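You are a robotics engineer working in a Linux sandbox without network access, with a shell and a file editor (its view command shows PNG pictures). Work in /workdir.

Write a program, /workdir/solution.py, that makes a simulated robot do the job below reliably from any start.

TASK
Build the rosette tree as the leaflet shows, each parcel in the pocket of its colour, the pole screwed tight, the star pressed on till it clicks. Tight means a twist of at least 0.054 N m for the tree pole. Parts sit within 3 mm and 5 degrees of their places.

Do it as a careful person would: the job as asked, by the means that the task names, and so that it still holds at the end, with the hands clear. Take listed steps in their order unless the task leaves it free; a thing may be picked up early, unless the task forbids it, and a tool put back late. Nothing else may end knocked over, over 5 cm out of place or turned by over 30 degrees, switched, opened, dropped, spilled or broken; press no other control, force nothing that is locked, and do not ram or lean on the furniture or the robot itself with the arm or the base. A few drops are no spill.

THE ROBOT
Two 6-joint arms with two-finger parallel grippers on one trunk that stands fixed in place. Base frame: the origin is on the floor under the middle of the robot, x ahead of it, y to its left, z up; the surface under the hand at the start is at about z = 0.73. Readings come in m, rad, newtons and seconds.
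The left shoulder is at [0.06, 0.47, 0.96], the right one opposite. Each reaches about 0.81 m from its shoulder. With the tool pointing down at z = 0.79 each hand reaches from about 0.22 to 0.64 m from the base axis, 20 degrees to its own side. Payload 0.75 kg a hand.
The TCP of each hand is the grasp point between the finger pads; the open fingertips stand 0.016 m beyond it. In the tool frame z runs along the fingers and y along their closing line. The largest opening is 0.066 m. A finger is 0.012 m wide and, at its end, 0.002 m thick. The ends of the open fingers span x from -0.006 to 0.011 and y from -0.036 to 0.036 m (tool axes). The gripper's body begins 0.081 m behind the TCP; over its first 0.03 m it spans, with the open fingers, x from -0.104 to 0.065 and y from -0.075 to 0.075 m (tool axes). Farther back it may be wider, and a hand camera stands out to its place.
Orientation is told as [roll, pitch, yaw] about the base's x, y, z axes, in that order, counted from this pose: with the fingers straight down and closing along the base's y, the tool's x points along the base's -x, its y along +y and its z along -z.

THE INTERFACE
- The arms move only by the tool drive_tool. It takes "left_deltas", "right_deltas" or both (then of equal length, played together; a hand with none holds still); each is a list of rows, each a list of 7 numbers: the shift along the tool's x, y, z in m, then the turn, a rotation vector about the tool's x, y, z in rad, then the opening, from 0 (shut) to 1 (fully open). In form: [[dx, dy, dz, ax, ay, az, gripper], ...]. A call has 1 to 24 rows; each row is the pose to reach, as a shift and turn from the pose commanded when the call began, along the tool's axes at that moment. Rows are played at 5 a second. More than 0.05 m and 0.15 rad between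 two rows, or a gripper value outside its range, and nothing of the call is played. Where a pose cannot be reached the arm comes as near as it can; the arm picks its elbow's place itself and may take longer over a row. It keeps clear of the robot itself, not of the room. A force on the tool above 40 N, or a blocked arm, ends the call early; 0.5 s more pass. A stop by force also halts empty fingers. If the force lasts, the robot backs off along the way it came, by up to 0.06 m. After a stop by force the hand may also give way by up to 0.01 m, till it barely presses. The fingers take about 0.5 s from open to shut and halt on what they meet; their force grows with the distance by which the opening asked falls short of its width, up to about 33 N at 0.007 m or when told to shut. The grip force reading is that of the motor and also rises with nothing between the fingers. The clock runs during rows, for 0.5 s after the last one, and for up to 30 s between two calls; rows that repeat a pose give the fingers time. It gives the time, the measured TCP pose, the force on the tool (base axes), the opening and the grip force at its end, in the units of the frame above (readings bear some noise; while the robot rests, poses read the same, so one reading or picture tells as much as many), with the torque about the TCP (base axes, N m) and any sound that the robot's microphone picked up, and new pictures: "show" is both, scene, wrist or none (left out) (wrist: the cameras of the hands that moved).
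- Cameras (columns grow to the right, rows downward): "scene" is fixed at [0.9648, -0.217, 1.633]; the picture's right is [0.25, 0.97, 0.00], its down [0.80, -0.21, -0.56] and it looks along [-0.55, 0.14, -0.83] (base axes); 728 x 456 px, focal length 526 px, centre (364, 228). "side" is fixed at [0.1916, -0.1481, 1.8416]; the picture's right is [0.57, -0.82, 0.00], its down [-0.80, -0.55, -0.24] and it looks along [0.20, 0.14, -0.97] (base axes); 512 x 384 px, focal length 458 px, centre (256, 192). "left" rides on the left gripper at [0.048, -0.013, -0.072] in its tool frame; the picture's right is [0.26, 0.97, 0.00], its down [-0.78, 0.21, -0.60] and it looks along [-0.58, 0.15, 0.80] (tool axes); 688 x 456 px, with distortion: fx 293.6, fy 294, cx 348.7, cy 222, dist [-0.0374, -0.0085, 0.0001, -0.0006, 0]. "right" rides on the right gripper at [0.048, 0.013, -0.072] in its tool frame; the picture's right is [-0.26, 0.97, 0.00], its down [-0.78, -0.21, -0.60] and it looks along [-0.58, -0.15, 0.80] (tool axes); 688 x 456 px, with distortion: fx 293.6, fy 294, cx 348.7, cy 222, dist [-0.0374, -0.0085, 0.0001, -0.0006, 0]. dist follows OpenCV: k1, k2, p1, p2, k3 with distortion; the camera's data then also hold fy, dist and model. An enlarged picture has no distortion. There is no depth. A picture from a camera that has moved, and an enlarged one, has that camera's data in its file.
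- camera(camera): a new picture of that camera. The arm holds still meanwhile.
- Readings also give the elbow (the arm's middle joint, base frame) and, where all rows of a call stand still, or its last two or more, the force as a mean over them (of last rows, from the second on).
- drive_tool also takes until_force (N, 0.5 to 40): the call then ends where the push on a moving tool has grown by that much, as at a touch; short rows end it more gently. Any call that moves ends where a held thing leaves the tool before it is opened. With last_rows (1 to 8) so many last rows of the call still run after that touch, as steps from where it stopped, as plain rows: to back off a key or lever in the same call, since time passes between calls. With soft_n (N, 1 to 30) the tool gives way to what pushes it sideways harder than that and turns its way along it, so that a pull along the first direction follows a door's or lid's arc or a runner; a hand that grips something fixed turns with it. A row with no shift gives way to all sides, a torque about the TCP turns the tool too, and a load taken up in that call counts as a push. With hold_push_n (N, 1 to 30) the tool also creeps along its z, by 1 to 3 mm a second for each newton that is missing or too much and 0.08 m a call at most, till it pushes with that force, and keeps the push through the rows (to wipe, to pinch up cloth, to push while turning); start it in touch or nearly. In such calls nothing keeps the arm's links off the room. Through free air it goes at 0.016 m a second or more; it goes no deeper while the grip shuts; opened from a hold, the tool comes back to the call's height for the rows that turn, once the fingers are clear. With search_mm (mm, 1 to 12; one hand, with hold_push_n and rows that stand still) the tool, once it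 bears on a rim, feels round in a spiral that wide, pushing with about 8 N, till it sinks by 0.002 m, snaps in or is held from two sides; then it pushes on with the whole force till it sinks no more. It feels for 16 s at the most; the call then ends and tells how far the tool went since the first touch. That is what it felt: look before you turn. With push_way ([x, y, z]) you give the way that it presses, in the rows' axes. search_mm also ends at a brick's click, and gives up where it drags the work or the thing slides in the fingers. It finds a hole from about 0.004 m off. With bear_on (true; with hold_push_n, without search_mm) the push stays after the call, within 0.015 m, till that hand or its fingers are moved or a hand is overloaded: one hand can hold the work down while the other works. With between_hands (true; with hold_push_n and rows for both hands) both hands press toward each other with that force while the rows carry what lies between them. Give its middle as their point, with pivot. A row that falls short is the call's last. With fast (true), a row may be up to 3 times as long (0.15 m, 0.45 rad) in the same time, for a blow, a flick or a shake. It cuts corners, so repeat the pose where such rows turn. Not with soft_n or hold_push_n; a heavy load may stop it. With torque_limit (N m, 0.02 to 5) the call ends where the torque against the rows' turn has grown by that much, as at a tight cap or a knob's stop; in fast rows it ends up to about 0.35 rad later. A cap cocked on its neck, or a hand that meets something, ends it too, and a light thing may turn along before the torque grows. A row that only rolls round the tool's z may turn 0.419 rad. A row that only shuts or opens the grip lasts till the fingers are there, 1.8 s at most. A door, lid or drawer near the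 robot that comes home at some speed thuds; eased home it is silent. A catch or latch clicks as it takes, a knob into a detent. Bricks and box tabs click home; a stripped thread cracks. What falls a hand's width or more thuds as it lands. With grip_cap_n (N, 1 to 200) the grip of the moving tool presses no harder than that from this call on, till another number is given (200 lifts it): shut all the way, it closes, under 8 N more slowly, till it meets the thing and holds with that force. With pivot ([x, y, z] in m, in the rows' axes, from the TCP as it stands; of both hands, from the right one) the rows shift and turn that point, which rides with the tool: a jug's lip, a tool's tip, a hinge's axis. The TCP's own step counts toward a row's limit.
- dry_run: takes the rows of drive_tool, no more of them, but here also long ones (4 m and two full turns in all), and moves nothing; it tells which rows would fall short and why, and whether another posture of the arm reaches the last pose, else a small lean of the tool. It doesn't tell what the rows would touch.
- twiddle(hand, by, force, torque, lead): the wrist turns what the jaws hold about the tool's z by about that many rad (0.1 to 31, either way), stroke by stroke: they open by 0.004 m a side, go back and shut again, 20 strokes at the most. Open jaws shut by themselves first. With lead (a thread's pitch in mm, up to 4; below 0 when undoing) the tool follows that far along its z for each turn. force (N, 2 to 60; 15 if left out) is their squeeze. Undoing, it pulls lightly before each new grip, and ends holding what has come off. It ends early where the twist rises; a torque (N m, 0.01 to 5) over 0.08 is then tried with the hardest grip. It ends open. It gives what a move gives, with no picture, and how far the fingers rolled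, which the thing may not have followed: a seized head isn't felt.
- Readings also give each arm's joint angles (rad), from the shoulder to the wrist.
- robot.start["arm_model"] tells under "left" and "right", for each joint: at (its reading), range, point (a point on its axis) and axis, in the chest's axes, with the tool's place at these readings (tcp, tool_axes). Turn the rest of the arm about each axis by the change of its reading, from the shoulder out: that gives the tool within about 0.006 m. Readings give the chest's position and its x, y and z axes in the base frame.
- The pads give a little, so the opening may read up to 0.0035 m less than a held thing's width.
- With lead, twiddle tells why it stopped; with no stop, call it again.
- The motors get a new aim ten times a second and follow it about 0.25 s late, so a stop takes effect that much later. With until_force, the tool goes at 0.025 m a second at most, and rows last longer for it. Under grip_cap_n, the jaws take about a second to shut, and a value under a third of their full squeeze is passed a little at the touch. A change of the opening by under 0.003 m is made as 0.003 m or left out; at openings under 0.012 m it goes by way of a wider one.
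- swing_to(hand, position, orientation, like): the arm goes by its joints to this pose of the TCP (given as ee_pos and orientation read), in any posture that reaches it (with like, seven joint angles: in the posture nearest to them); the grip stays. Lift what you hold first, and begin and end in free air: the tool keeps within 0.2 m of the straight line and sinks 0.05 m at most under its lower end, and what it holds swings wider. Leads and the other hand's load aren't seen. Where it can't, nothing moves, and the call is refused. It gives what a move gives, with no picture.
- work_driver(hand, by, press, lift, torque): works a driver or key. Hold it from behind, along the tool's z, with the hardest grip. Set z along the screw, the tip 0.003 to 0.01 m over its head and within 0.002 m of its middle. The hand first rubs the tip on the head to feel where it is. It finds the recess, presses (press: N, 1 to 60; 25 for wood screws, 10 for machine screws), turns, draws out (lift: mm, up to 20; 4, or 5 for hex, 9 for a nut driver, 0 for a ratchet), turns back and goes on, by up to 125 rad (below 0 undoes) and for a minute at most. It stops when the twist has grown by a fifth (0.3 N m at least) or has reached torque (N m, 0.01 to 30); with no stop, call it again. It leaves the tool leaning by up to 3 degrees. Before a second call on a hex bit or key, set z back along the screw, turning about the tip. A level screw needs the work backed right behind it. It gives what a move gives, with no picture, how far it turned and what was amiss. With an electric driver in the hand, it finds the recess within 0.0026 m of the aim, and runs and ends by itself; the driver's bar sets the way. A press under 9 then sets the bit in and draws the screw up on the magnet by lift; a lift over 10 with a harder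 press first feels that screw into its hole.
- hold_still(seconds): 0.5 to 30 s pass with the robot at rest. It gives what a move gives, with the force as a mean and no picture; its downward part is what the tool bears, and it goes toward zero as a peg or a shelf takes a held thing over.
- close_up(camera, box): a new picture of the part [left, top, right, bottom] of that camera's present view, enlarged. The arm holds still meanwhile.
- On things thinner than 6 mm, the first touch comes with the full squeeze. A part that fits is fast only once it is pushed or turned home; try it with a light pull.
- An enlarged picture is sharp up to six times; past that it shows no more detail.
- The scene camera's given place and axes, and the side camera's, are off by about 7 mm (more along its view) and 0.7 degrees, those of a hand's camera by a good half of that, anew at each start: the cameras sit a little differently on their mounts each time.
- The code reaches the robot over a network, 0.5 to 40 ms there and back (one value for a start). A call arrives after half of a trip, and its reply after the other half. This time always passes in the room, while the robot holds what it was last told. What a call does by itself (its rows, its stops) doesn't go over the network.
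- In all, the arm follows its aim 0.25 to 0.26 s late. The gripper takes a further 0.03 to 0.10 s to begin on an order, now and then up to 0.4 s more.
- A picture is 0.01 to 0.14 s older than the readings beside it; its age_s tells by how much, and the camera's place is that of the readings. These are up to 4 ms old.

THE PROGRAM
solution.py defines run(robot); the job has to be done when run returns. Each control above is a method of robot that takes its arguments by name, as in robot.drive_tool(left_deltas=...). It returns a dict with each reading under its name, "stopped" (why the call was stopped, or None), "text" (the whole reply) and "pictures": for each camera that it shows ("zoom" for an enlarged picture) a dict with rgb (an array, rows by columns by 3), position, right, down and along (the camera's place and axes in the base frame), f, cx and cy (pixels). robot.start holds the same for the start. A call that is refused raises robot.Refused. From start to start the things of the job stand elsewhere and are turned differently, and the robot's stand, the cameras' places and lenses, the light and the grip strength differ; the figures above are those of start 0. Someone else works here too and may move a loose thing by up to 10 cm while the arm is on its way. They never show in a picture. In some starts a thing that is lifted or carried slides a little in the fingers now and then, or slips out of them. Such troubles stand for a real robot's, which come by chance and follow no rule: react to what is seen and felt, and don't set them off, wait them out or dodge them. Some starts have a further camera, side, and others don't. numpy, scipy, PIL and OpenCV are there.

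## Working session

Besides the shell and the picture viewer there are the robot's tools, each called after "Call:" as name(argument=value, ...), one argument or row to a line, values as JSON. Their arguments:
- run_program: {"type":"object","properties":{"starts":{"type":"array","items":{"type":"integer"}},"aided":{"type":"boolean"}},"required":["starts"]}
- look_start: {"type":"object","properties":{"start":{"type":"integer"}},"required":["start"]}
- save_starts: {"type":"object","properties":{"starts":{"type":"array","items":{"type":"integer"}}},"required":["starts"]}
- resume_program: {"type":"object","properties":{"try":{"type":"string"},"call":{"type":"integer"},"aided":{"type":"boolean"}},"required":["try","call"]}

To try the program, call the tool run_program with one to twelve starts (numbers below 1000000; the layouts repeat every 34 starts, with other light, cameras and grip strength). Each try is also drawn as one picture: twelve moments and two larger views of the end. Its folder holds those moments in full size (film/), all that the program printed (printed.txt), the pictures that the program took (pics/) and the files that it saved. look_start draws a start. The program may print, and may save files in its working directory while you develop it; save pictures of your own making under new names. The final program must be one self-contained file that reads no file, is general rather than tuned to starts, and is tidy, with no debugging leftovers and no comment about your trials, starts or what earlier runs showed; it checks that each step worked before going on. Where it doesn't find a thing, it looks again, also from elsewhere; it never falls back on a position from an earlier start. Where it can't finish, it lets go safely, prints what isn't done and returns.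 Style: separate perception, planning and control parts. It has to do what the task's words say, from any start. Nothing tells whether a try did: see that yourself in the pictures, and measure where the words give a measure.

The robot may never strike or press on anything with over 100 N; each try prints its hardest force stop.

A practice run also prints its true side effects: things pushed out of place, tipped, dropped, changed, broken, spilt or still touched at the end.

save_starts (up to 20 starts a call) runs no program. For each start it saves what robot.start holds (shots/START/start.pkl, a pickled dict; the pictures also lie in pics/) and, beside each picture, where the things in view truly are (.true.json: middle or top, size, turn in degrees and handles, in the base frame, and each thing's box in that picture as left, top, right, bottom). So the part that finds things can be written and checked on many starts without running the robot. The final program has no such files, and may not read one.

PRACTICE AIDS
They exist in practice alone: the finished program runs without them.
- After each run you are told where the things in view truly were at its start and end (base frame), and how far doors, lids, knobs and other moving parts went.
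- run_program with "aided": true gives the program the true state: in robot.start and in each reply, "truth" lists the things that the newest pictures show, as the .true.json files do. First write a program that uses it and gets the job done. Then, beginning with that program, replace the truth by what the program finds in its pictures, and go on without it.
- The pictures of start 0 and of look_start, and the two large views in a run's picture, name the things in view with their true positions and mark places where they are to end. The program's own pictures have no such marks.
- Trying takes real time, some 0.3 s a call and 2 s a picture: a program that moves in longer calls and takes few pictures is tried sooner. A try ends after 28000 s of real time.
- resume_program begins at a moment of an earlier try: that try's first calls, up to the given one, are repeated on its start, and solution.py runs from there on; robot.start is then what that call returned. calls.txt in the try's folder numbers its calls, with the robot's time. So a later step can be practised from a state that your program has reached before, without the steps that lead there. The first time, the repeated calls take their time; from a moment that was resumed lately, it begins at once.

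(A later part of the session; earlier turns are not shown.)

```bash
cd /workdir && wc -l src/* && ls runs | tail -20 && cat dev/build.sh && ls tmp | head -100
```

```text
    18 src/00_header.py
   147 src/10_geometry.py
   192 src/15_shapes.py
   294 src/20_control.py
   140 src/30_views.py
   139 src/35_fit.py
   189 src/40_map.py
   294 src/42_parts.py
   209 src/45_finder.py
   155 src/47_gauge.py
   128 src/50_plan.py
    72 src/52_sights.py
   204 src/55_choose.py
   177 src/60_crew.py
   452 src/65_build.py
  2810 total
059_start71
060_start138
060_start145
060_start150
060_start153
061_start140
061_start147
061_start152
061_start154
062_start152
063_start20
063_start21
063_start22
063_start23
063_start24
063_start25
063_start26
063_start27
063_start28
063_start29
#!/bin/bash
# usage: build.sh [dev files...]
cd /workdir
python3 - "$@" <<'P'
import glob,sys
parts=[open(f).read().strip('\n') for f in sorted(glob.glob('src/*.py'))]
if len(sys.argv)>1: parts+=[open('dev/devtools.py').read()]+[open(f).read() for f in sys.argv[1:]]
open('solution.py','w').write('\n\n\n'.join(parts)+'\n')
P
python3 -m py_compile solution.py
B.pkl
a.png
a1.py
a104.png
a110.png
a2.py
a3.py
a4.py
a5.py
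a6.py
a7.py
b.png
b1.py
b2.py
ba2.py
big0.pkl
big5.pkl
big8.pkl
c.png
cal5.txt
cal_004_start0.pkl
cal_004_start5.pkl
cal_004_start8.pkl
cf_055_start70.pkl
cf_055_start81.pkl
cov.py
cs.py
cs_055_start70.pkl
cs_055_start81.pkl
d.png
d0.py
d1.py
d2.py
d3.py
d4.py
d5.py
dev031.pkl
dv.py
e.py
e1.py
e2.py
ed.py
ev_rim.py
ev_shown.py
g1.py
gm.py
gv.py
h1.py
h2.py
h3.py
h4.py
h4.sh
hov.pkl
hull.py
ims104.pkl
ims110.pkl
lay.py
layouts.pkl
lg.sh
m0.png
m1.txt
m12.png
m18.png
m2.txt
m6.png
mem.py
mk_tracks.py
mkb.py
mkscenes.py
mock.py
nd.py
nl.py
o0.png
o1.txt
o10.png
o2.txt
ortho.py
p1.py
p2.py
pg.py
pl.py
pl2.py
pl3.py
pl4.py
pl5.py
pl6.py
pl7.py
posts.py
pre.py
prep.py
q1.py
q2.py
q3.py
q4.py
q5.py
q6.py
r1.py
r2.py
r3.py
r4.py
```

```bash
cd /workdir && cat src/00_header.py src/42_parts.py
```

```text
"""Builds the rosette tree: parcels, pole, trunk, rosettes with beads between them, and the star."""

import collections
import contextlib
import copy
import functools
import itertools
import math

import cv2
import numpy as np
from scipy.ndimage import map_coordinates, uniform_filter
from scipy.sparse.csgraph import dijkstra
from scipy.spatial.transform import Rotation

FULL_OPENING, HARDEST_GRIP = 0.066, 200
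TABLE, MAT = 0.730, 0.739
SAFE_TWIST, PAD_FRICTION = 1.5 * 0.054, 0.35
# =============================================================================================
# The parts and where they are believed to be
# =============================================================================================

def block(half_x, half_y, low, high, corner=0):
    """A box with rounded upright edges, from millimetres: its middle, half sizes and corner radius."""
    return Pose(None, [0, 0, (low + high) / 2000]), np.array([half_x, half_y, (high - low) / 2]) / 1000, corner / 1000


def drum(radius, low, high):
    return block(radius, radius, low, high, radius)


def turned_rests(rotation, height, period):
    return [(rot_z(a) @ rotation, height) for a in np.arange(0, period - 0.01, np.pi / 12)]


class Grasp:
    """The tool's pose in a part's frame, with a point between the pads on the part's axis.

    Lengths are given in millimetres. The closing fingers turn a `skew` away, which leaves the grasp
    `firm`. A grasp that is not `exact` only serves to shift a part.
    """

    def __init__(self, cost, width, lean, pad, height, turn=Pose(), skew=0, exact=True):
        R = tool_axes(0, lean)
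        self.pose = Pose(rot_z(skew)) @ turn @ Pose(R, (UP * height - R @ [pad[0], 1, pad[1]]) / 1000)
        self.cost, self.width, self.lean = cost + 5 * abs(skew), width * (1 + 0.7 * abs(skew)) / 1000, lean
        self.firm = Grasp(cost, width, lean, pad, height) if skew else self
        self.exact = exact and not skew


LEAN_COSTS = {0.92: 0, 0.78: 0, 0.65: 0.3, 1.05: 0.5, 1.25: 1, 1.5: 1, 0.5: 0.5, 0.3: 0.5, 0.1: 0.7,
              -0.15: 1, -0.45: 2, -0.7: 3, -0.85: 3}


def tip_grasps(depth):
    return [Grasp(cost, 22, lean, (3.5 + 3 * math.sin(lean), 12.3), -depth) for lean, cost in LEAN_COSTS.items()]


class Part:
    """A loose part, with the pose in which it is believed to be and how far that may be off.

    middle:   the point on its axis that is seen as its middle from above
    rests:    its usual ways to lie on a level surface, each a rotation and the height of the middle
    falls:    its further ways to lie after a fall
    wobble:   how far it may tilt from those
    turns:    in how many ways round its axis it looks the same
    blocks:   the room that it takes
    height:   by how much it makes the tree grow
    tip:      the point that meets its seat, or the pole, first
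    squeeze:  the grip that it bears, in newtons
    slimmest: the least opening of fingers that hold it
    sight:    the radius round the fingertips that a close picture of it takes in
    strides:  how far ahead of it the hand goes, step by step, between two looks as it enters the pole
    entered:  how deep the pole has to be in it before it can be slid down
    shows_tilt: whether the holding hand's camera can tell how it has tipped between the fingers
    sure:     the share of its outline that a close picture has to show
    tinted:   the share of its surface that has to show its colour there
    tippings: the angles by which it may have tipped over its foot's edge
    """

    wobble, turns, size, sight, shows_tilt, sure, falls, tippings = 0.004, 24, "", 0.02, True, 0.52, [], [0.3]
    strides, entered, slimmest, tinted = (0.003, 0.0055, 0.008), 0.0048, 0.013, 0.1

    def __init__(self, colour):
        self.colour, self.name = colour, f"{self.size} {colour} {self.kind}".strip()
        self.pose, self.spread, self.placed = None, None, False

    @property
    def centre(self):
        return self.pose.apply([0, 0, self.middle])

    @property
    def tip(self):
        return -self.height * UP

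    @property
    def coloured(self):
        """The shape by whose colour it stands out."""
        return self.solid

    def gripped(self, width, phase=None):
        """Its shape between fingers at some width; with its pleats, if it has any and their phase is given."""
        return self.solid

    def blocks_at(self, pose):
        return [(pose, shape) for shape in self.blocks]

    def alike(self, pose):
        return [pose @ Pose(rot_z(2 * np.pi * k / self.turns)) for k in range(self.turns)]

    def tipped(self, pose):
        return [pose @ Pose().turned(rot_exp(angle * np.cross(UP, way)), self.tip + self.radius * way)
                for angle in self.tippings for way in map(level, np.arange(8) * np.pi / 4)]


class Parcel(Part):
    kind, solid, blocks, turns, sure = "parcel", PARCEL, [block(13, 13, -24, 0)], 4, 0.62
    radius, middle, height, squeeze, sight = 0.013, -0.012, 0.024, 8, 0.028
    rests, falls = turned_rests(np.eye(3), 0.012, np.pi / 2), turned_rests(rot_y(np.pi / 2), 0.013, 2 * np.pi)
    grasps = [Grasp(cost + more, 26, lean, (4, pad), -depth, skew=skew)
              for lean, cost in {0.35: 0, 0.6: 0.3, 0.1: 0.5, 0.8: 1, 0.95: 1.5, 1.2: 2, -0.25: 1.5, -0.55: 3}.items()
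              for pad, depth, more in [(10, 6, 0), (10, 2, 1), (17, 9, 3)]
              for skew in (0, -0.15, 0.15, -0.3, 0.3, -0.5, 0.5)]
    grasps += [Grasp(7, 37, lean, (4, 10), -6, Pose(rot_z(np.pi / 4))) for lean in (0.35, 0.6, 0.7, 0.8, 0.95, 1.2)]
    grasps += [Grasp(7, 37, lean, (4, 14), -4, Pose(rot_z(np.pi / 4 + skew)), exact=False)
               for lean in (0.7, 0.8, 0.87, 0.95) for skew in (-0.12, 0, 0.12)]
    grasps += [Grasp(5, 26, lean, (4, 10), -6, Pose(rot_y(np.pi), -0.024 * UP), exact=False)
               for lean in (0.8, 0.95, -0.55, -0.7)]


class Pole(Part):
    kind, solid, blocks, wobble, shows_tilt = "pole", POLE, [drum(5, -236.5, 0)], 0.04, False
    radius, middle, height, squeeze, sight = 0.005, -0.22, POLE_LENGTH, 15, 0.13
    falls = turned_rests(rot_y(np.pi / 2), 0.005, 2 * np.pi)
    rests, tip, tippings, slimmest = [(np.eye(3), 0.017)], -(POLE_LENGTH + STUD_LENGTH) * UP, [0.04, 0.08], 0.004
    grasps = [Grasp(cost + more, 14, lean, (3.5, pad), -depth)
              for lean, cost in [(1.4, 0), (1.2, 1)] for pad, depth, more in [(6, 105, 0), (6, 60, 1), (12, 105, 8)]]
    twin_grasps = [[Grasp(cost, 14, lean, (3.5, pad), -depth)
                    for lean, pad, cost in [(1.4, 6, 0), (1.75, 7, 1), (1.6, 11, 3), (1.8, 11, 3)]]
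                   for depth in (25, 105)]


class Sleeve(Part):
    """A part that may go onto the pole either way up."""

    def alike(self, pose):
        ends = [pose, pose @ Pose().turned(rot_y(np.pi), UP * self.middle)]
        return [turned for end in ends if end.R[2, 2] > -0.7 for turned in Part.alike(self, end)]


class Trunk(Sleeve):
    kind, solid, blocks = "trunk", TRUNK, [drum(13, -50, 0)]
    radius, middle, height, squeeze, sight = 0.013, -0.025, 0.05, 14, 0.045
    rests, falls = [(np.eye(3), 0.025)], turned_rests(rot_y(np.pi / 2), 0.013, 2 * np.pi)
    grasps = [Grasp(cost, 26, lean, (3.5, 8), -10) for lean, cost in LEAN_COSTS.items()]


class Bead(Sleeve):
    kind, solid, blocks = "bead", BEAD, [drum(11, -10, 0)]
    radius, middle, height, squeeze = 0.010, -0.005, 0.01, 18
    rests, falls = [(np.eye(3), 0.005)], turned_rests(rot_y(np.pi / 2), 0.011, np.pi)
    grasps = tip_grasps(4.5)


class Rosette(Part):
    kind, middle, height, squeeze, shows_tilt = "rosette", -0.017, 0.015, 1, False
    grasps, strides, entered = tip_grasps(5.8), (0.003,), 0.0105

    def __init__(self, rank):
        radius, foot = 68 - 7.2 * rank, 24 - 0.6 * rank
        colour, self.sure, self.tinted = [("green", 0.38, 0.1), ("cream", 0.29, 0.35)][rank % 2]
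        self.pleats = radius, 24.6 - 0.75 * rank, 27 - 3 * rank // 2
        self.size = ["giant", "huge", "large", "medium", "small", "little", "tiny"][rank]
        self.solid, self.blocks = rosette_solid(radius, foot), [drum(11, -15, 0), drum(radius, -foot, -11)]
        self.radius, self.rests = radius / 1000, [(np.eye(3), foot / 1000 + self.middle)]
        super().__init__(colour)

    @property
    def coloured(self):
        radius, foot, _ = self.pleats
        return Solid(lathe([(radius, -foot), (radius, 5.4 - foot)], ["card"]))

    def gripped(self, width, phase=None):
        solid = self.solid if phase is None else pleated_solid(*self.pleats, phase)
        return solid.squashed(np.interp(width, [0.015, 0.018, 0.021], [0.75, 0.905, 0.95]))


class Star(Part):
    kind, solid, turns, wobble, tip, coloured = "star", STAR, 2, 0.1, np.zeros(3), Solid(STAR.lofts[1])
    blocks = [drum(10, 0, 16), block(4, 15, 6, 28), block(4, 8, 28, 52)]
    radius, middle, height, squeeze, sight = 0.013, 0.008, 0.0135, 14, 0.042
    rests, falls = turned_rests(rot_y(np.pi / 2 + 0.14), 0.0108, 2 * np.pi), turned_rests(np.eye(3), 0.008, np.pi)
    grasps = [Grasp(cost + more + abs(spin) + (way < 0), 29, way * lean, (3, 13.5 if spin else 9), height,
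                    Pose().turned(rot_exp([spin, 0, 0]), UP * 0.027), exact=not spin and cost < 2)
              for lean, cost in {1.4: 0, 1.57: 0.3, 1.15: 1, 0.97: 2, 1.9: 2, 2.15: 2, 2.4: 2}.items() for way in (1, -1)
              for height, more in [(14, 0), (19, 0.5)][:1 + (cost < 2)] for spin in (0, 0.8 * np.pi, -0.8 * np.pi)]


class Scene:
    """The workplace: the mat's corners, the leaflet, base, cup and small posts, and the parts in order.

    `refuted` lists the places at which a close look did not find a part.
    """

    def __init__(self):
        self.mat = self.leaflet = self.base = self.cup = None
        self.posts, self.refuted, self.pole = [], [], Pole("wood")
        self.parts = [Parcel(colour) for colour in ("blue", "red") * 2] + [self.pole, Trunk("brown")]
        for rank in range(7):
            self.parts += [Rosette(rank), Bead("red") if rank < 6 else Star("gold")]

    @property
    def mat_top(self):
        return self.base.p[2] - BASE_HEIGHT

    def loose(self):
        return [part for part in self.parts if not part.placed]

    def due(self):
        """The loose parts that are like the one to be placed next."""
        wanted = self.parts[len(self.parts) - len(self.loose())]
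        return [part for part in self.loose() if part.name == wanted.name]

    def move_base(self, pose):
        """Corrects the base's pose, and with it those of all that has been put on it."""
        for part in self.parts:
            if part.placed:
                part.pose = pose @ self.base.inverse() @ part.pose
        self.base = pose

    def beyond_mat(self, point):
        """How far a point lies outside the mat, and the way out across the nearest edge."""
        outside = np.r_[self.mat[0] - point[:2], point[:2] - self.mat[1]]
        return outside.max(), level([np.pi, -np.pi / 2, 0, np.pi / 2][outside.argmax()])

    def resting_poses(self, part, xy, rests):
        """The poses in which a part can rest at a place, flat or leaning on the mat's edge, with their spreads."""
        (beyond, out), step, slack = self.beyond_mat(xy), MAT - TABLE, 0.004
        floor = BASE_HEIGHT * (np.abs(self.base.inverse().apply([*xy, MAT])[:2]).max() < 0.06)
        tilts = np.linspace(1.0, math.asin(min(0.8, step / (2 * part.radius))), 100)
        for rotation, height in rests:
            ways = [(floor, 0.0)] * int(beyond < slack) + [(-step, 0.0)] * int(beyond > part.radius - slack)
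            overhangs = step / np.tan(tilts) - part.radius * np.cos(tilts) + height * np.sin(tilts)
            if -slack < beyond < overhangs[-1] + slack:
                leaning = np.interp(beyond + slack * np.array([-1, 0, 1]), np.maximum.accumulate(overhangs), tilts)
                ways += [(part.radius * math.sin(tilt) - step, tilt) for tilt in leaning]
            for foot, tilt in ways:
                R, wobble = rot_exp(np.cross(UP, out) * tilt) @ rotation, part.wobble + tilt ** 2 / 2
                yield (Pose(R, np.r_[xy, self.mat_top + foot + height * math.cos(tilt)] - R[:, 2] * part.middle),
                       [0.006, 0.006, 0.003, wobble, wobble, 0.3])

    def cocked_poses(self, part):
        """The poses, with their spreads, in which a part may have stuck on the pole's top."""
        top, tilts = self.pole.pose, [0 * UP] + [angle * level(k * np.pi / 4) for angle in (0.2, 0.4) for k in range(8)]
        return [(top @ Pose(rot_exp(tilt), -depth * UP) @ Pose(None, -part.tip), [0.004] * 3 + [0.1] * 3)
                for tilt in tilts for depth in (0.007, 0.003, 0.011)]

    def rival_poses(self, part):
        """Other poses, with their spreads, that a part may have about its believed place."""
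        if self.pole.placed and np.linalg.norm(part.pose.apply(part.tip) - self.pole.pose.p) < 0.018:
            return self.cocked_poses(part)
        spread = np.maximum(part.spread, [0.003] * 3 + [0.06] * 3)
        rivals = [(pose, spread) for pose in [part.pose, *part.tipped(part.pose)]]
        rivals += self.resting_poses(part, part.centre[:2], part.rests + part.falls)
        return [(pose.shifted(rise * UP), spread) for pose, spread in rivals for rise in (0, -0.005, 0.005)]

    def seat(self, part):
        """The pose in which a part that is due belongs. The far pockets are filled first, while the way is free."""
        if part.kind == "parcel":
            pockets = [self.base @ Pose(None, floor + UP * part.height)
                       for colour, floor in POCKETS if colour == part.colour]
            filled = sum(other.placed for other in self.parts if other.name == part.name)
            return sorted(pockets, key=lambda pocket: -pocket.p[0])[filled]
        grown = sum(other.height for other in self.parts[self.parts.index(self.pole) + 1:] if other.placed)
        height = {"pole": POLE_LENGTH, "star": POLE_LENGTH - part.height}.get(part.kind, grown + part.height)
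        return self.base @ Pose(None, UP * height)

    def doubts(self, place):
        """How often a close look has not found a part at about some place."""
        return sum(np.linalg.norm(place[:2] - refuted) <= 0.015 for refuted in self.refuted)

    def screens(self):
        """The tall things that hide others."""
        return [(LEAFLET, self.leaflet)] + [(part.solid, part.pose) for part in self.parts if part.placed]

    def others(self, but=None):
        """All the parts that may hide one of them."""
        return [(part.solid, part.pose) for part in self.parts if part.pose and part is not but]

    def ground(self):
        """The table, the mat and the deck on which the robot's arms stand, as blocks with their frames."""
        half = (self.mat[1] - self.mat[0]) * 500
        return [(Pose(None, [0.6, 0, self.mat_top + TABLE - MAT]), block(1000, 1500, -200, 0)),
                (Pose(None, np.r_[self.mat.mean(0), self.mat_top]), block(*half, -200, 0)),
                (Pose(None, [-0.11, 0, 0.845]), block(300, 1000, -300, 0))]

    def tree(self):
        """The base in its fence and what has been put on it."""
        return [(self.base, block(*size)) for size in [(60, 60, -30, 0), (70, 28, -30, -10), (28, 70, -30, -10)]] + [
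            shape for part in self.parts if part.placed for shape in part.blocks_at(part.pose)]

    def spikes(self, but):
        """The thin things on the table, made thicker, as they could slip between the points that stand for a hand."""
        pole = [(self.pole.pose, drum(7, -236, 2))] * bool(self.pole.pose and not self.pole.placed)
        return [(post, drum(9, -20, 3)) for post in self.posts] + pole * (but is not self.pole)

    def things(self, but=None):
        """All else that stands on the table."""
        fixed = [(self.leaflet @ Pose(None, [0.05, 0, 0]), block(50, 218, 0, 335))]
        fixed += [(post, drum(4, -20, 0)) for post in self.posts] + [(self.cup, drum(15, -32, 0))] * bool(self.cup)
        lying = [part for part in self.loose() if part.pose and part is not but]
        return fixed + [shape for part in lying for shape in part.blocks_at(part.pose)]
```

```bash
cd /workdir && cat src/50_plan.py src/55_choose.py
```

```text
# =============================================================================================
# Planning: free room and routes
# =============================================================================================

class Room:
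    """Blocks to keep clear of, each given with its frame."""

    def __init__(self, blocks):
        poses = [frame @ middle for frame, (middle, _, _) in blocks]
        self.R, self.p = np.array([pose.R for pose in poses]), np.array([pose.p for pose in poses])
        self.half, self.corner = (np.array([shape[k] for _, shape in blocks]) for k in (1, 2))

    def distances(self, points, which=slice(None)):
        corner = self.corner[which, None]
        x, y, z = np.moveaxis(np.abs((points - self.p[which, None]) @ self.R[which]) - self.half[which, None], 2, 0)
        x, y = x + corner, y + corner
        side = np.hypot(np.maximum(x, 0), np.maximum(y, 0)) + np.minimum(np.maximum(x, y), 0) - corner
        return np.hypot(np.maximum(side, 0), np.maximum(z, 0)) + np.minimum(np.maximum(side, z), 0)

    def clearance(self, balls):
        """The least distance of any ball, given as place and radius, from any block."""
        rough = (self.distances(balls[::17, :3]) - balls[::17, 3]).min(1)
        return (self.distances(balls[:, :3], rough < rough.min() + 0.035) - balls[:, 3]).min()


class Figure:
    """An arm's hand at some opening, with its load, as balls that grow with their distance from the fingertips."""

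    def __init__(self, arm, opening, loaded=False):
        self.arm = arm
        points = [arm.body_points, fingers(opening).cloud(0.006)]
        if loaded and arm.part:
            points.append(arm.hold.apply(arm.part.solid.cloud(0.009)))
        points = np.concatenate(points)
        self.balls = np.c_[points, 0.035 * np.maximum(np.linalg.norm(points - [0, 0, 0.012], axis=1) - 0.025, 0)]

    def at(self, q):
        elbow, wrist, tool, _ = self.arm.links.chain(q)
        forearm = np.c_[np.linspace(wrist, elbow, 18), np.full(18, 0.04)]
        return np.r_[forearm, np.c_[tool.apply(self.balls[:, :3]), self.balls[:, 3]]]


def arm_blocks(arm, q):
    """An arm as an obstacle for the other one."""
    elbow, wrist, tool, _ = arm.links.chain(q)
    return [(tool, block(35, 60, -75, 17, 25)), (tool @ Pose(None, [-0.024, 0, 0]), block(90, 75, -230, -70, 30)),
            (Pose(rot_between(UP, unit(elbow - wrist)), wrist), drum(45, -30, 330))]


def joint_runs(links, poses):
    """The joint angles along some poses, for each posture of the wrist that gets through them all."""
    for roll in (0.0, np.pi):
        run = [np.full(6, roll)]
        for pose in poses:
            run.append(links.inverse(pose, run[-1]))
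            if run[-1] is None:
                return
        run = np.array(run[1:])
        if links.within_limits(run) and (np.abs(np.diff(run, axis=0)) < 1).all():
            yield run


def posture_cost(links, run):
    """Grows as the arm nears its full stretch, the shoulder its stop or the wrist its straight pose."""
    stretch = np.linalg.norm(np.array([links.chain(q)[1] for q in run]) - links.shoulder, axis=1).max()
    bend = np.abs(run[:, 4]).min() * (np.ptp(np.sign(run[:, 4])) == 0)
    if stretch > 0.598 or bend < 0.12:
        return np.inf
    stoop = run[:, 1].max() - links.limits[1, 1]
    strains = np.array([(stretch - 0.56) / 0.022, (0.5 - bend) / 0.2, stoop / 0.04 + 2])
    return (np.maximum(strains, 0) ** 2).sum() + 0.05 * (run[0, 3] ** 2 + run[0, 5] ** 2)


def detours(links, q):
    """Postures round about one: with the tool drawn back or put forth, aside and up, and with the arm folded."""
    tool, axes = links.forward(q), np.array([-level(q[0]), level(q[0] + np.pi / 2), UP])
    shifts = itertools.product((-0.06, 0, 0.06, 0.16), (-0.05, 0, 0.05), (0, 0.04, 0.1, 0.2))
    postures = [links.inverse(tool.shifted(np.array(shift) @ axes), q) for shift in shifts]
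    postures.append(np.r_[q[0], -0.55, 1.7, q[3:]])
    return [q for q in postures if q is not None and links.within_limits(q)]


def route(figure, room, start, goal, brink=-np.inf, margin=0.02):
    """Joint waypoints from one posture to another that keep clear of the room, by a smaller margin if need be.

    Where it can be done, the tool stays beyond x = `brink`, or makes for there.
    """
    links, lever = figure.arm.links, np.array([0.6, 0.6, 0.45, 0.2, 0.3, 0.13])
    ends = [(q, room.clearance(figure.at(q)), links.forward(q).p[0]) for q in (start, goal)]

    def length(a, b):
        return np.linalg.norm((b - a) * lever, axis=-1)

    def spare(q):
        need = min(margin, *(min(clear, 0.7 * clear) - 0.001 + 0.12 * length(q, end) for end, clear, _ in ends))
        nearest = min(brink, *(ahead - 0.01 + 0.15 * length(q, end) for end, _, ahead in ends))
        return min(room.clearance(figure.at(q)) - need, links.forward(q).p[0] - nearest)

    def free(a, b):
        gone, whole = 0.0, length(a, b)
        while gone < whole:
            left = spare(a + (b - a) * gone / whole)
            if left < 0:
                return False
            gone += max(0.006, 0.6 * left)
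        return True

    if free(start, goal):
        return [goal]
    stops = np.array([start, goal] + [q for q in detours(links, start) + detours(links, goal) if spare(q) > 0])
    costs, tried = length(stops[:, None], stops) + 0.05, set()
    while True:
        total, before = dijkstra(costs, indices=1, return_predecessors=True)
        if np.isinf(total[0]):
            least = np.clip(min(clear for _, clear, _ in ends) - 0.001, -0.003, 0.004)
            if margin <= least:
                raise Trouble(f"no free route for the {figure.arm.side} arm")
            smaller = margin / 2.3 if margin > 0.005 else least
            return route(figure, room, start, goal, margin=margin if np.isfinite(brink) else smaller)
        way = [0]
        while way[-1] != 1:
            way.append(before[way[-1]])
        for i, j in set(zip(way, way[1:])) - tried:
            tried.add((i, j))
            if not free(stops[i], stops[j]):
                costs[i, j] = costs[j, i] = np.inf
        if np.isfinite(costs[way[:-1], way[1:]]).all():
            return stops[way[1:]]
# =============================================================================================
# Planning: which hand takes and puts a part, and how
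# =============================================================================================

Run = collections.namedtuple("Run", "cost arm grasp opening poses joints")
Run.__doc__ = "A way for the tool through some poses that has been found reachable and free."
Errand = collections.namedtuple("Errand", "cost part take spot")
Errand.__doc__ = "A part to take, and the pose to put it down in, or None if it goes to its seat."

HOVER, BACK_OFF, WIDE_GAP, NARROW_GAP = 0.06, 0.055, 0.014, 0.008


def cheapest(options):
    return min(filter(None, options), key=lambda option: option.cost, default=None)


def backed_off(tool, distance=BACK_OFF):
    return tool.shifted(-distance * tool.R[:, 2])


def best_run(arm, grasp, candidates, near, apart, gap=WIDE_GAP):
    """The best of some lists of poses. The hand may graze the blocks `near`; those `apart` only at a high cost."""
    rated = [Run(posture_cost(arm.links, joints), arm, grasp, grasp.width + gap, poses, joints)
             for poses in candidates for joints in joint_runs(arm.links, poses)]
    figure, near, apart, best = Figure(arm, grasp.width + gap), Room(near), Room(apart), None
    for run in sorted(rated, key=lambda run: run.cost):
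        if run.cost >= min(20, best.cost if best else np.inf):
            break
        least = 0.02
        for balls in map(figure.at, run.joints[::-1]):
            least = min(least, apart.clearance(balls))
            if least < -0.006 or near.clearance(balls) < -0.0025:
                break
        else:
            closeness = ((0.02 - least) / 0.012) ** 4 + 4000 * max(0, 0.001 - least)
            best = cheapest([best, run._replace(cost=run.cost + closeness)])
    return best


class Planner:
    RELAY_COST, HARD = 4, 12

    def __init__(self, scene, arms):
        self.scene, self.arms = scene, arms

    def room(self, arm, more=()):
        """All that an arm has to keep clear of."""
        scene, other = self.scene, arm.mate
        load = other.part.blocks_at(other.pose @ other.hold) if other.part else []
        return Room([*scene.ground(), *scene.tree(), *scene.things(), *arm_blocks(other, other.q), *load, *more])

    def afloat(self, part, pose):
        """How far a part in some pose is over the ground."""
        return Room(self.scene.ground()).distances(pose.apply(part.solid.quads.reshape(-1, 3))).min()

    def take(self, arm, part, grasp, lying):
        """The best way to a part that lies, or is to lie, in some pose: from above, or from behind if it towers."""
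        scene, tools = self.scene, [pose @ grasp.pose for pose in part.alike(lying)]
        if part.kind in ("pole", "star") and lying.R[2, 2] > 0.7:
            candidates = [[backed_off(tool), tool.shifted(UP * HOVER), tool] for tool in tools]
        else:
            candidates = [[tool.shifted(UP * HOVER * share) for share in (1, 0.35, 0)] for tool in tools]
        afloat = np.clip(self.afloat(part, lying), -0.01, 0.003)
        ground = [(frame.shifted(afloat * UP), shape) for frame, shape in scene.ground()]
        near, apart = ground + part.blocks_at(lying) + scene.spikes(part), scene.tree() + scene.things(part)
        best, least = None, grasp.cost + 2 * max(0, arm.tries.count(grasp) - 1)
        for gap, cost in [(WIDE_GAP, least), (NARROW_GAP, least + 2)]:
            if not best or best.cost > cost + 3:
                run = best_run(arm, grasp, candidates, near, apart, gap)
                best = cheapest([best, run and run._replace(cost=run.cost + cost)])
        return best

    def put(self, arm, part, grasp, hold):
        """The best way to bring a part to its seat and to leave it; `hold` is its pose in the tool's frame."""
        scene, seat = self.scene, self.scene.seat(part)
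        if part.kind == "pole":
            return self.stroke(arm, grasp, hold)
        rise = 0.04 if part.kind == "parcel" else scene.pole.pose.p[2] - seat.p[2] + part.height + 0.025
        candidates = [[tool.shifted(seat.R[:, 2] * rise * share) for share in (1, 0.6, 0.3, 0)] + [backed_off(tool)]
                      for tool in (pose @ hold.inverse() for pose in part.alike(seat))]
        return best_run(arm, grasp, candidates, scene.ground() + scene.tree(), scene.things(part))

    def arcs(self, hold, count):
        """All clockwise series of so many tool poses round the standing pole."""
        pole = self.scene.pole
        tools = [pose @ hold.inverse() for pose in pole.alike(self.scene.seat(pole))][::-1] * 2
        return [tools[k:k + count] for k in range(pole.turns)]

    def stroke(self, arm, grasp, hold):
        """The longest good turn of one hand round the standing pole."""
        scene = self.scene
        for count in range(7, 2, -1):
            candidates = [[arc[0].shifted(UP * 0.04), *arc] for arc in self.arcs(hold, count)]
            run = best_run(arm, grasp, candidates, scene.ground(), scene.tree() + scene.things(scene.pole))
            if run and run.cost < 15 - 1.5 * count:
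                return run._replace(cost=run.cost + 1.5 * (7 - count))

    def twin_stroke(self):
        """The runs for a short turn of both hands at once round the standing pole; none if there is no room for it."""
        scene, pairs = self.scene, []

        def short_stroke(arm, grasp, count):
            arcs = self.arcs(grasp.pose.inverse(), count)
            candidates = [[backed_off(arc[0]), *arc, backed_off(arc[-1])] for arc in arcs]
            run = best_run(arm, grasp, candidates, scene.ground(), apart)
            return run and run._replace(cost=run.cost + grasp.cost + 5 * (3 - count))

        for arms, levels in itertools.product(*map(itertools.permutations, (self.arms, scene.pole.twin_grasps))):
            runs, apart = [], scene.tree() + scene.things(scene.pole)
            for arm, grasps in zip(arms, levels):
                if run := cheapest(short_stroke(arm, grasp, count) for grasp in grasps for count in (3, 2)):
                    runs, apart = runs + [run], apart + [shape for q in run.joints for shape in arm_blocks(arm, q)]
            pairs += [runs] * (len(runs) == 2)
        return min(pairs, key=lambda runs: runs[0].cost + runs[1].cost, default=[])

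    def seating_costs(self, part):
        """What it costs to seat a part, for each arm and grasp with which that can be done."""
        return {(arm, grasp): run.cost for arm in self.arms for grasp in part.grasps
                if grasp.exact and (run := self.put(arm, part, grasp, grasp.pose.inverse()))}

    def direct(self, part, lying, costs):
        """The best way to take a part so that it can go straight to its seat."""
        best = None
        for (arm, grasp), cost in sorted(costs.items(), key=lambda item: item[1] + item[0][1].cost):
            if not best or cost + grasp.cost < best.cost:
                take = self.take(arm, part, grasp, lying)
                best = cheapest([best, take and Errand(take.cost + cost, part, take, None)])
        return best

    def spots(self, part):
        """Poses in which a part can lie on free mat before the tree, those with most room first.

        A parcel that is upside down is righted in two goes, the first of which lays it on its side.
        """
        scene, overturned = self.scene, part.kind == "parcel" and part.pose and part.pose.R[2, 2] < -0.5
        low, high = scene.mat + np.array([[1], [-1]]) * (0.03 if part.kind == "rosette" else 0.05)
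        grid = np.mgrid[low[0]:high[0]:0.015, low[1]:high[1]:0.015].reshape(2, -1).T
        grid = grid[(grid[:, 0] < scene.base.p[0]) & (np.linalg.norm(grid - scene.base.p[:2], axis=1) > 0.13)]
        points = np.c_[grid, np.full(len(grid), scene.mat_top + 0.004)]
        size = np.linalg.norm(part.solid.quads - [0, 0, part.middle], axis=2).max()
        spare = Room(scene.tree() + scene.things(part)).distances(points).min(0) - size
        while spare.max(initial=0) > 0.004:
            point = points[np.minimum(spare, 0.04).argmax()]
            spare[np.linalg.norm(points - point, axis=1) < 0.04] = 0
            yield from (Pose(R, point + UP * (height - 0.004) - R[:, 2] * part.middle)
                        for R, height in (part.falls if overturned else part.rests)[::4])

    def relay(self, part, costs, limit=np.inf):
        """The best way to shift a part to a spot from which it can be taken for its seat."""
        takes = [self.take(arm, part, grasp, part.pose) for arm in self.arms for grasp in part.grasps]
        takes, best = sorted(filter(None, takes), key=lambda run: run.cost)[:5], None
        for count, spot in enumerate(self.spots(part) if takes and costs else ()):
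            if limit < self.RELAY_COST + takes[0].cost + min(costs.values()) + count / 8:
                break
            onward = self.direct(part, spot, costs)
            for take in takes if onward else ():
                cost = self.RELAY_COST + take.cost + onward.cost
                down = cost < limit and self.take(take.arm, part, take.grasp.firm, spot)
                if down and cost + down.cost - down.grasp.cost < limit:
                    limit = cost + down.cost - down.grasp.cost
                    best = Errand(limit, part, take, spot)
        return best

    def errand(self, wanted):
        """The best errand that brings on a part like the wanted one, or None."""
        parts = [part for part in self.scene.loose() if part.name == wanted.name and part.pose]
        costs = self.seating_costs(wanted)
        best = cheapest(self.direct(part, part.pose, costs) for part in parts)
        for part in parts if wanted.kind != "pole" else ():
            if not best or best.cost > 2 * self.RELAY_COST:
                best = cheapest([best, self.relay(part, costs, best.cost if best else np.inf)])
        return best

    def clearing(self, wanted, limit):
        """An errand that shifts a part out of the wanted one's way, if the two together cost less than a limit."""
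        others = [part for part in self.scene.loose() if part.pose and part is not wanted and part.kind != "pole"]
        for part in sorted(others, key=lambda part: np.linalg.norm(part.centre - wanted.centre))[:4]:
            pose, part.pose = part.pose, None
            freed, part.pose = self.errand(wanted), pose
            costs = {(arm, grasp): 0 for arm in self.arms for grasp in part.grasps if grasp.exact}
            if freed and (errand := self.relay(part, costs, limit - freed.cost)):
                return errand

    def next_errand(self):
        """The best errand for the part that is due, or one that first makes room for it, or None."""
        due = [part for part in self.scene.due() if part.pose]
        errand = self.errand(self.scene.due()[0])
        if errand and errand.cost < self.HARD:
            return errand
        return next(filter(None, (self.clearing(part, errand.cost if errand else np.inf) for part in due)), errand)

    def rescue(self):
        """An errand that shifts a part now which the growing tree would put out of reach, or None."""
        loose = self.scene.loose()
        poses, hard = [part.pose for part in loose], []
        for wanted in loose:
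            errand = self.errand(wanted)
            part = errand.part if errand else next(part for part in self.scene.loose() if part.name == wanted.name)
            if part.pose and part.kind != "pole" and (not errand or errand.cost > self.HARD):
                hard.append((part, self.seating_costs(part), errand.cost - self.RELAY_COST if errand else np.inf))
            part.pose, part.placed = self.scene.seat(part), True
        for part, pose in zip(loose, poses):
            part.pose, part.placed = pose, False
        return next(filter(None, (self.relay(*case) for case in hard)), None)
```

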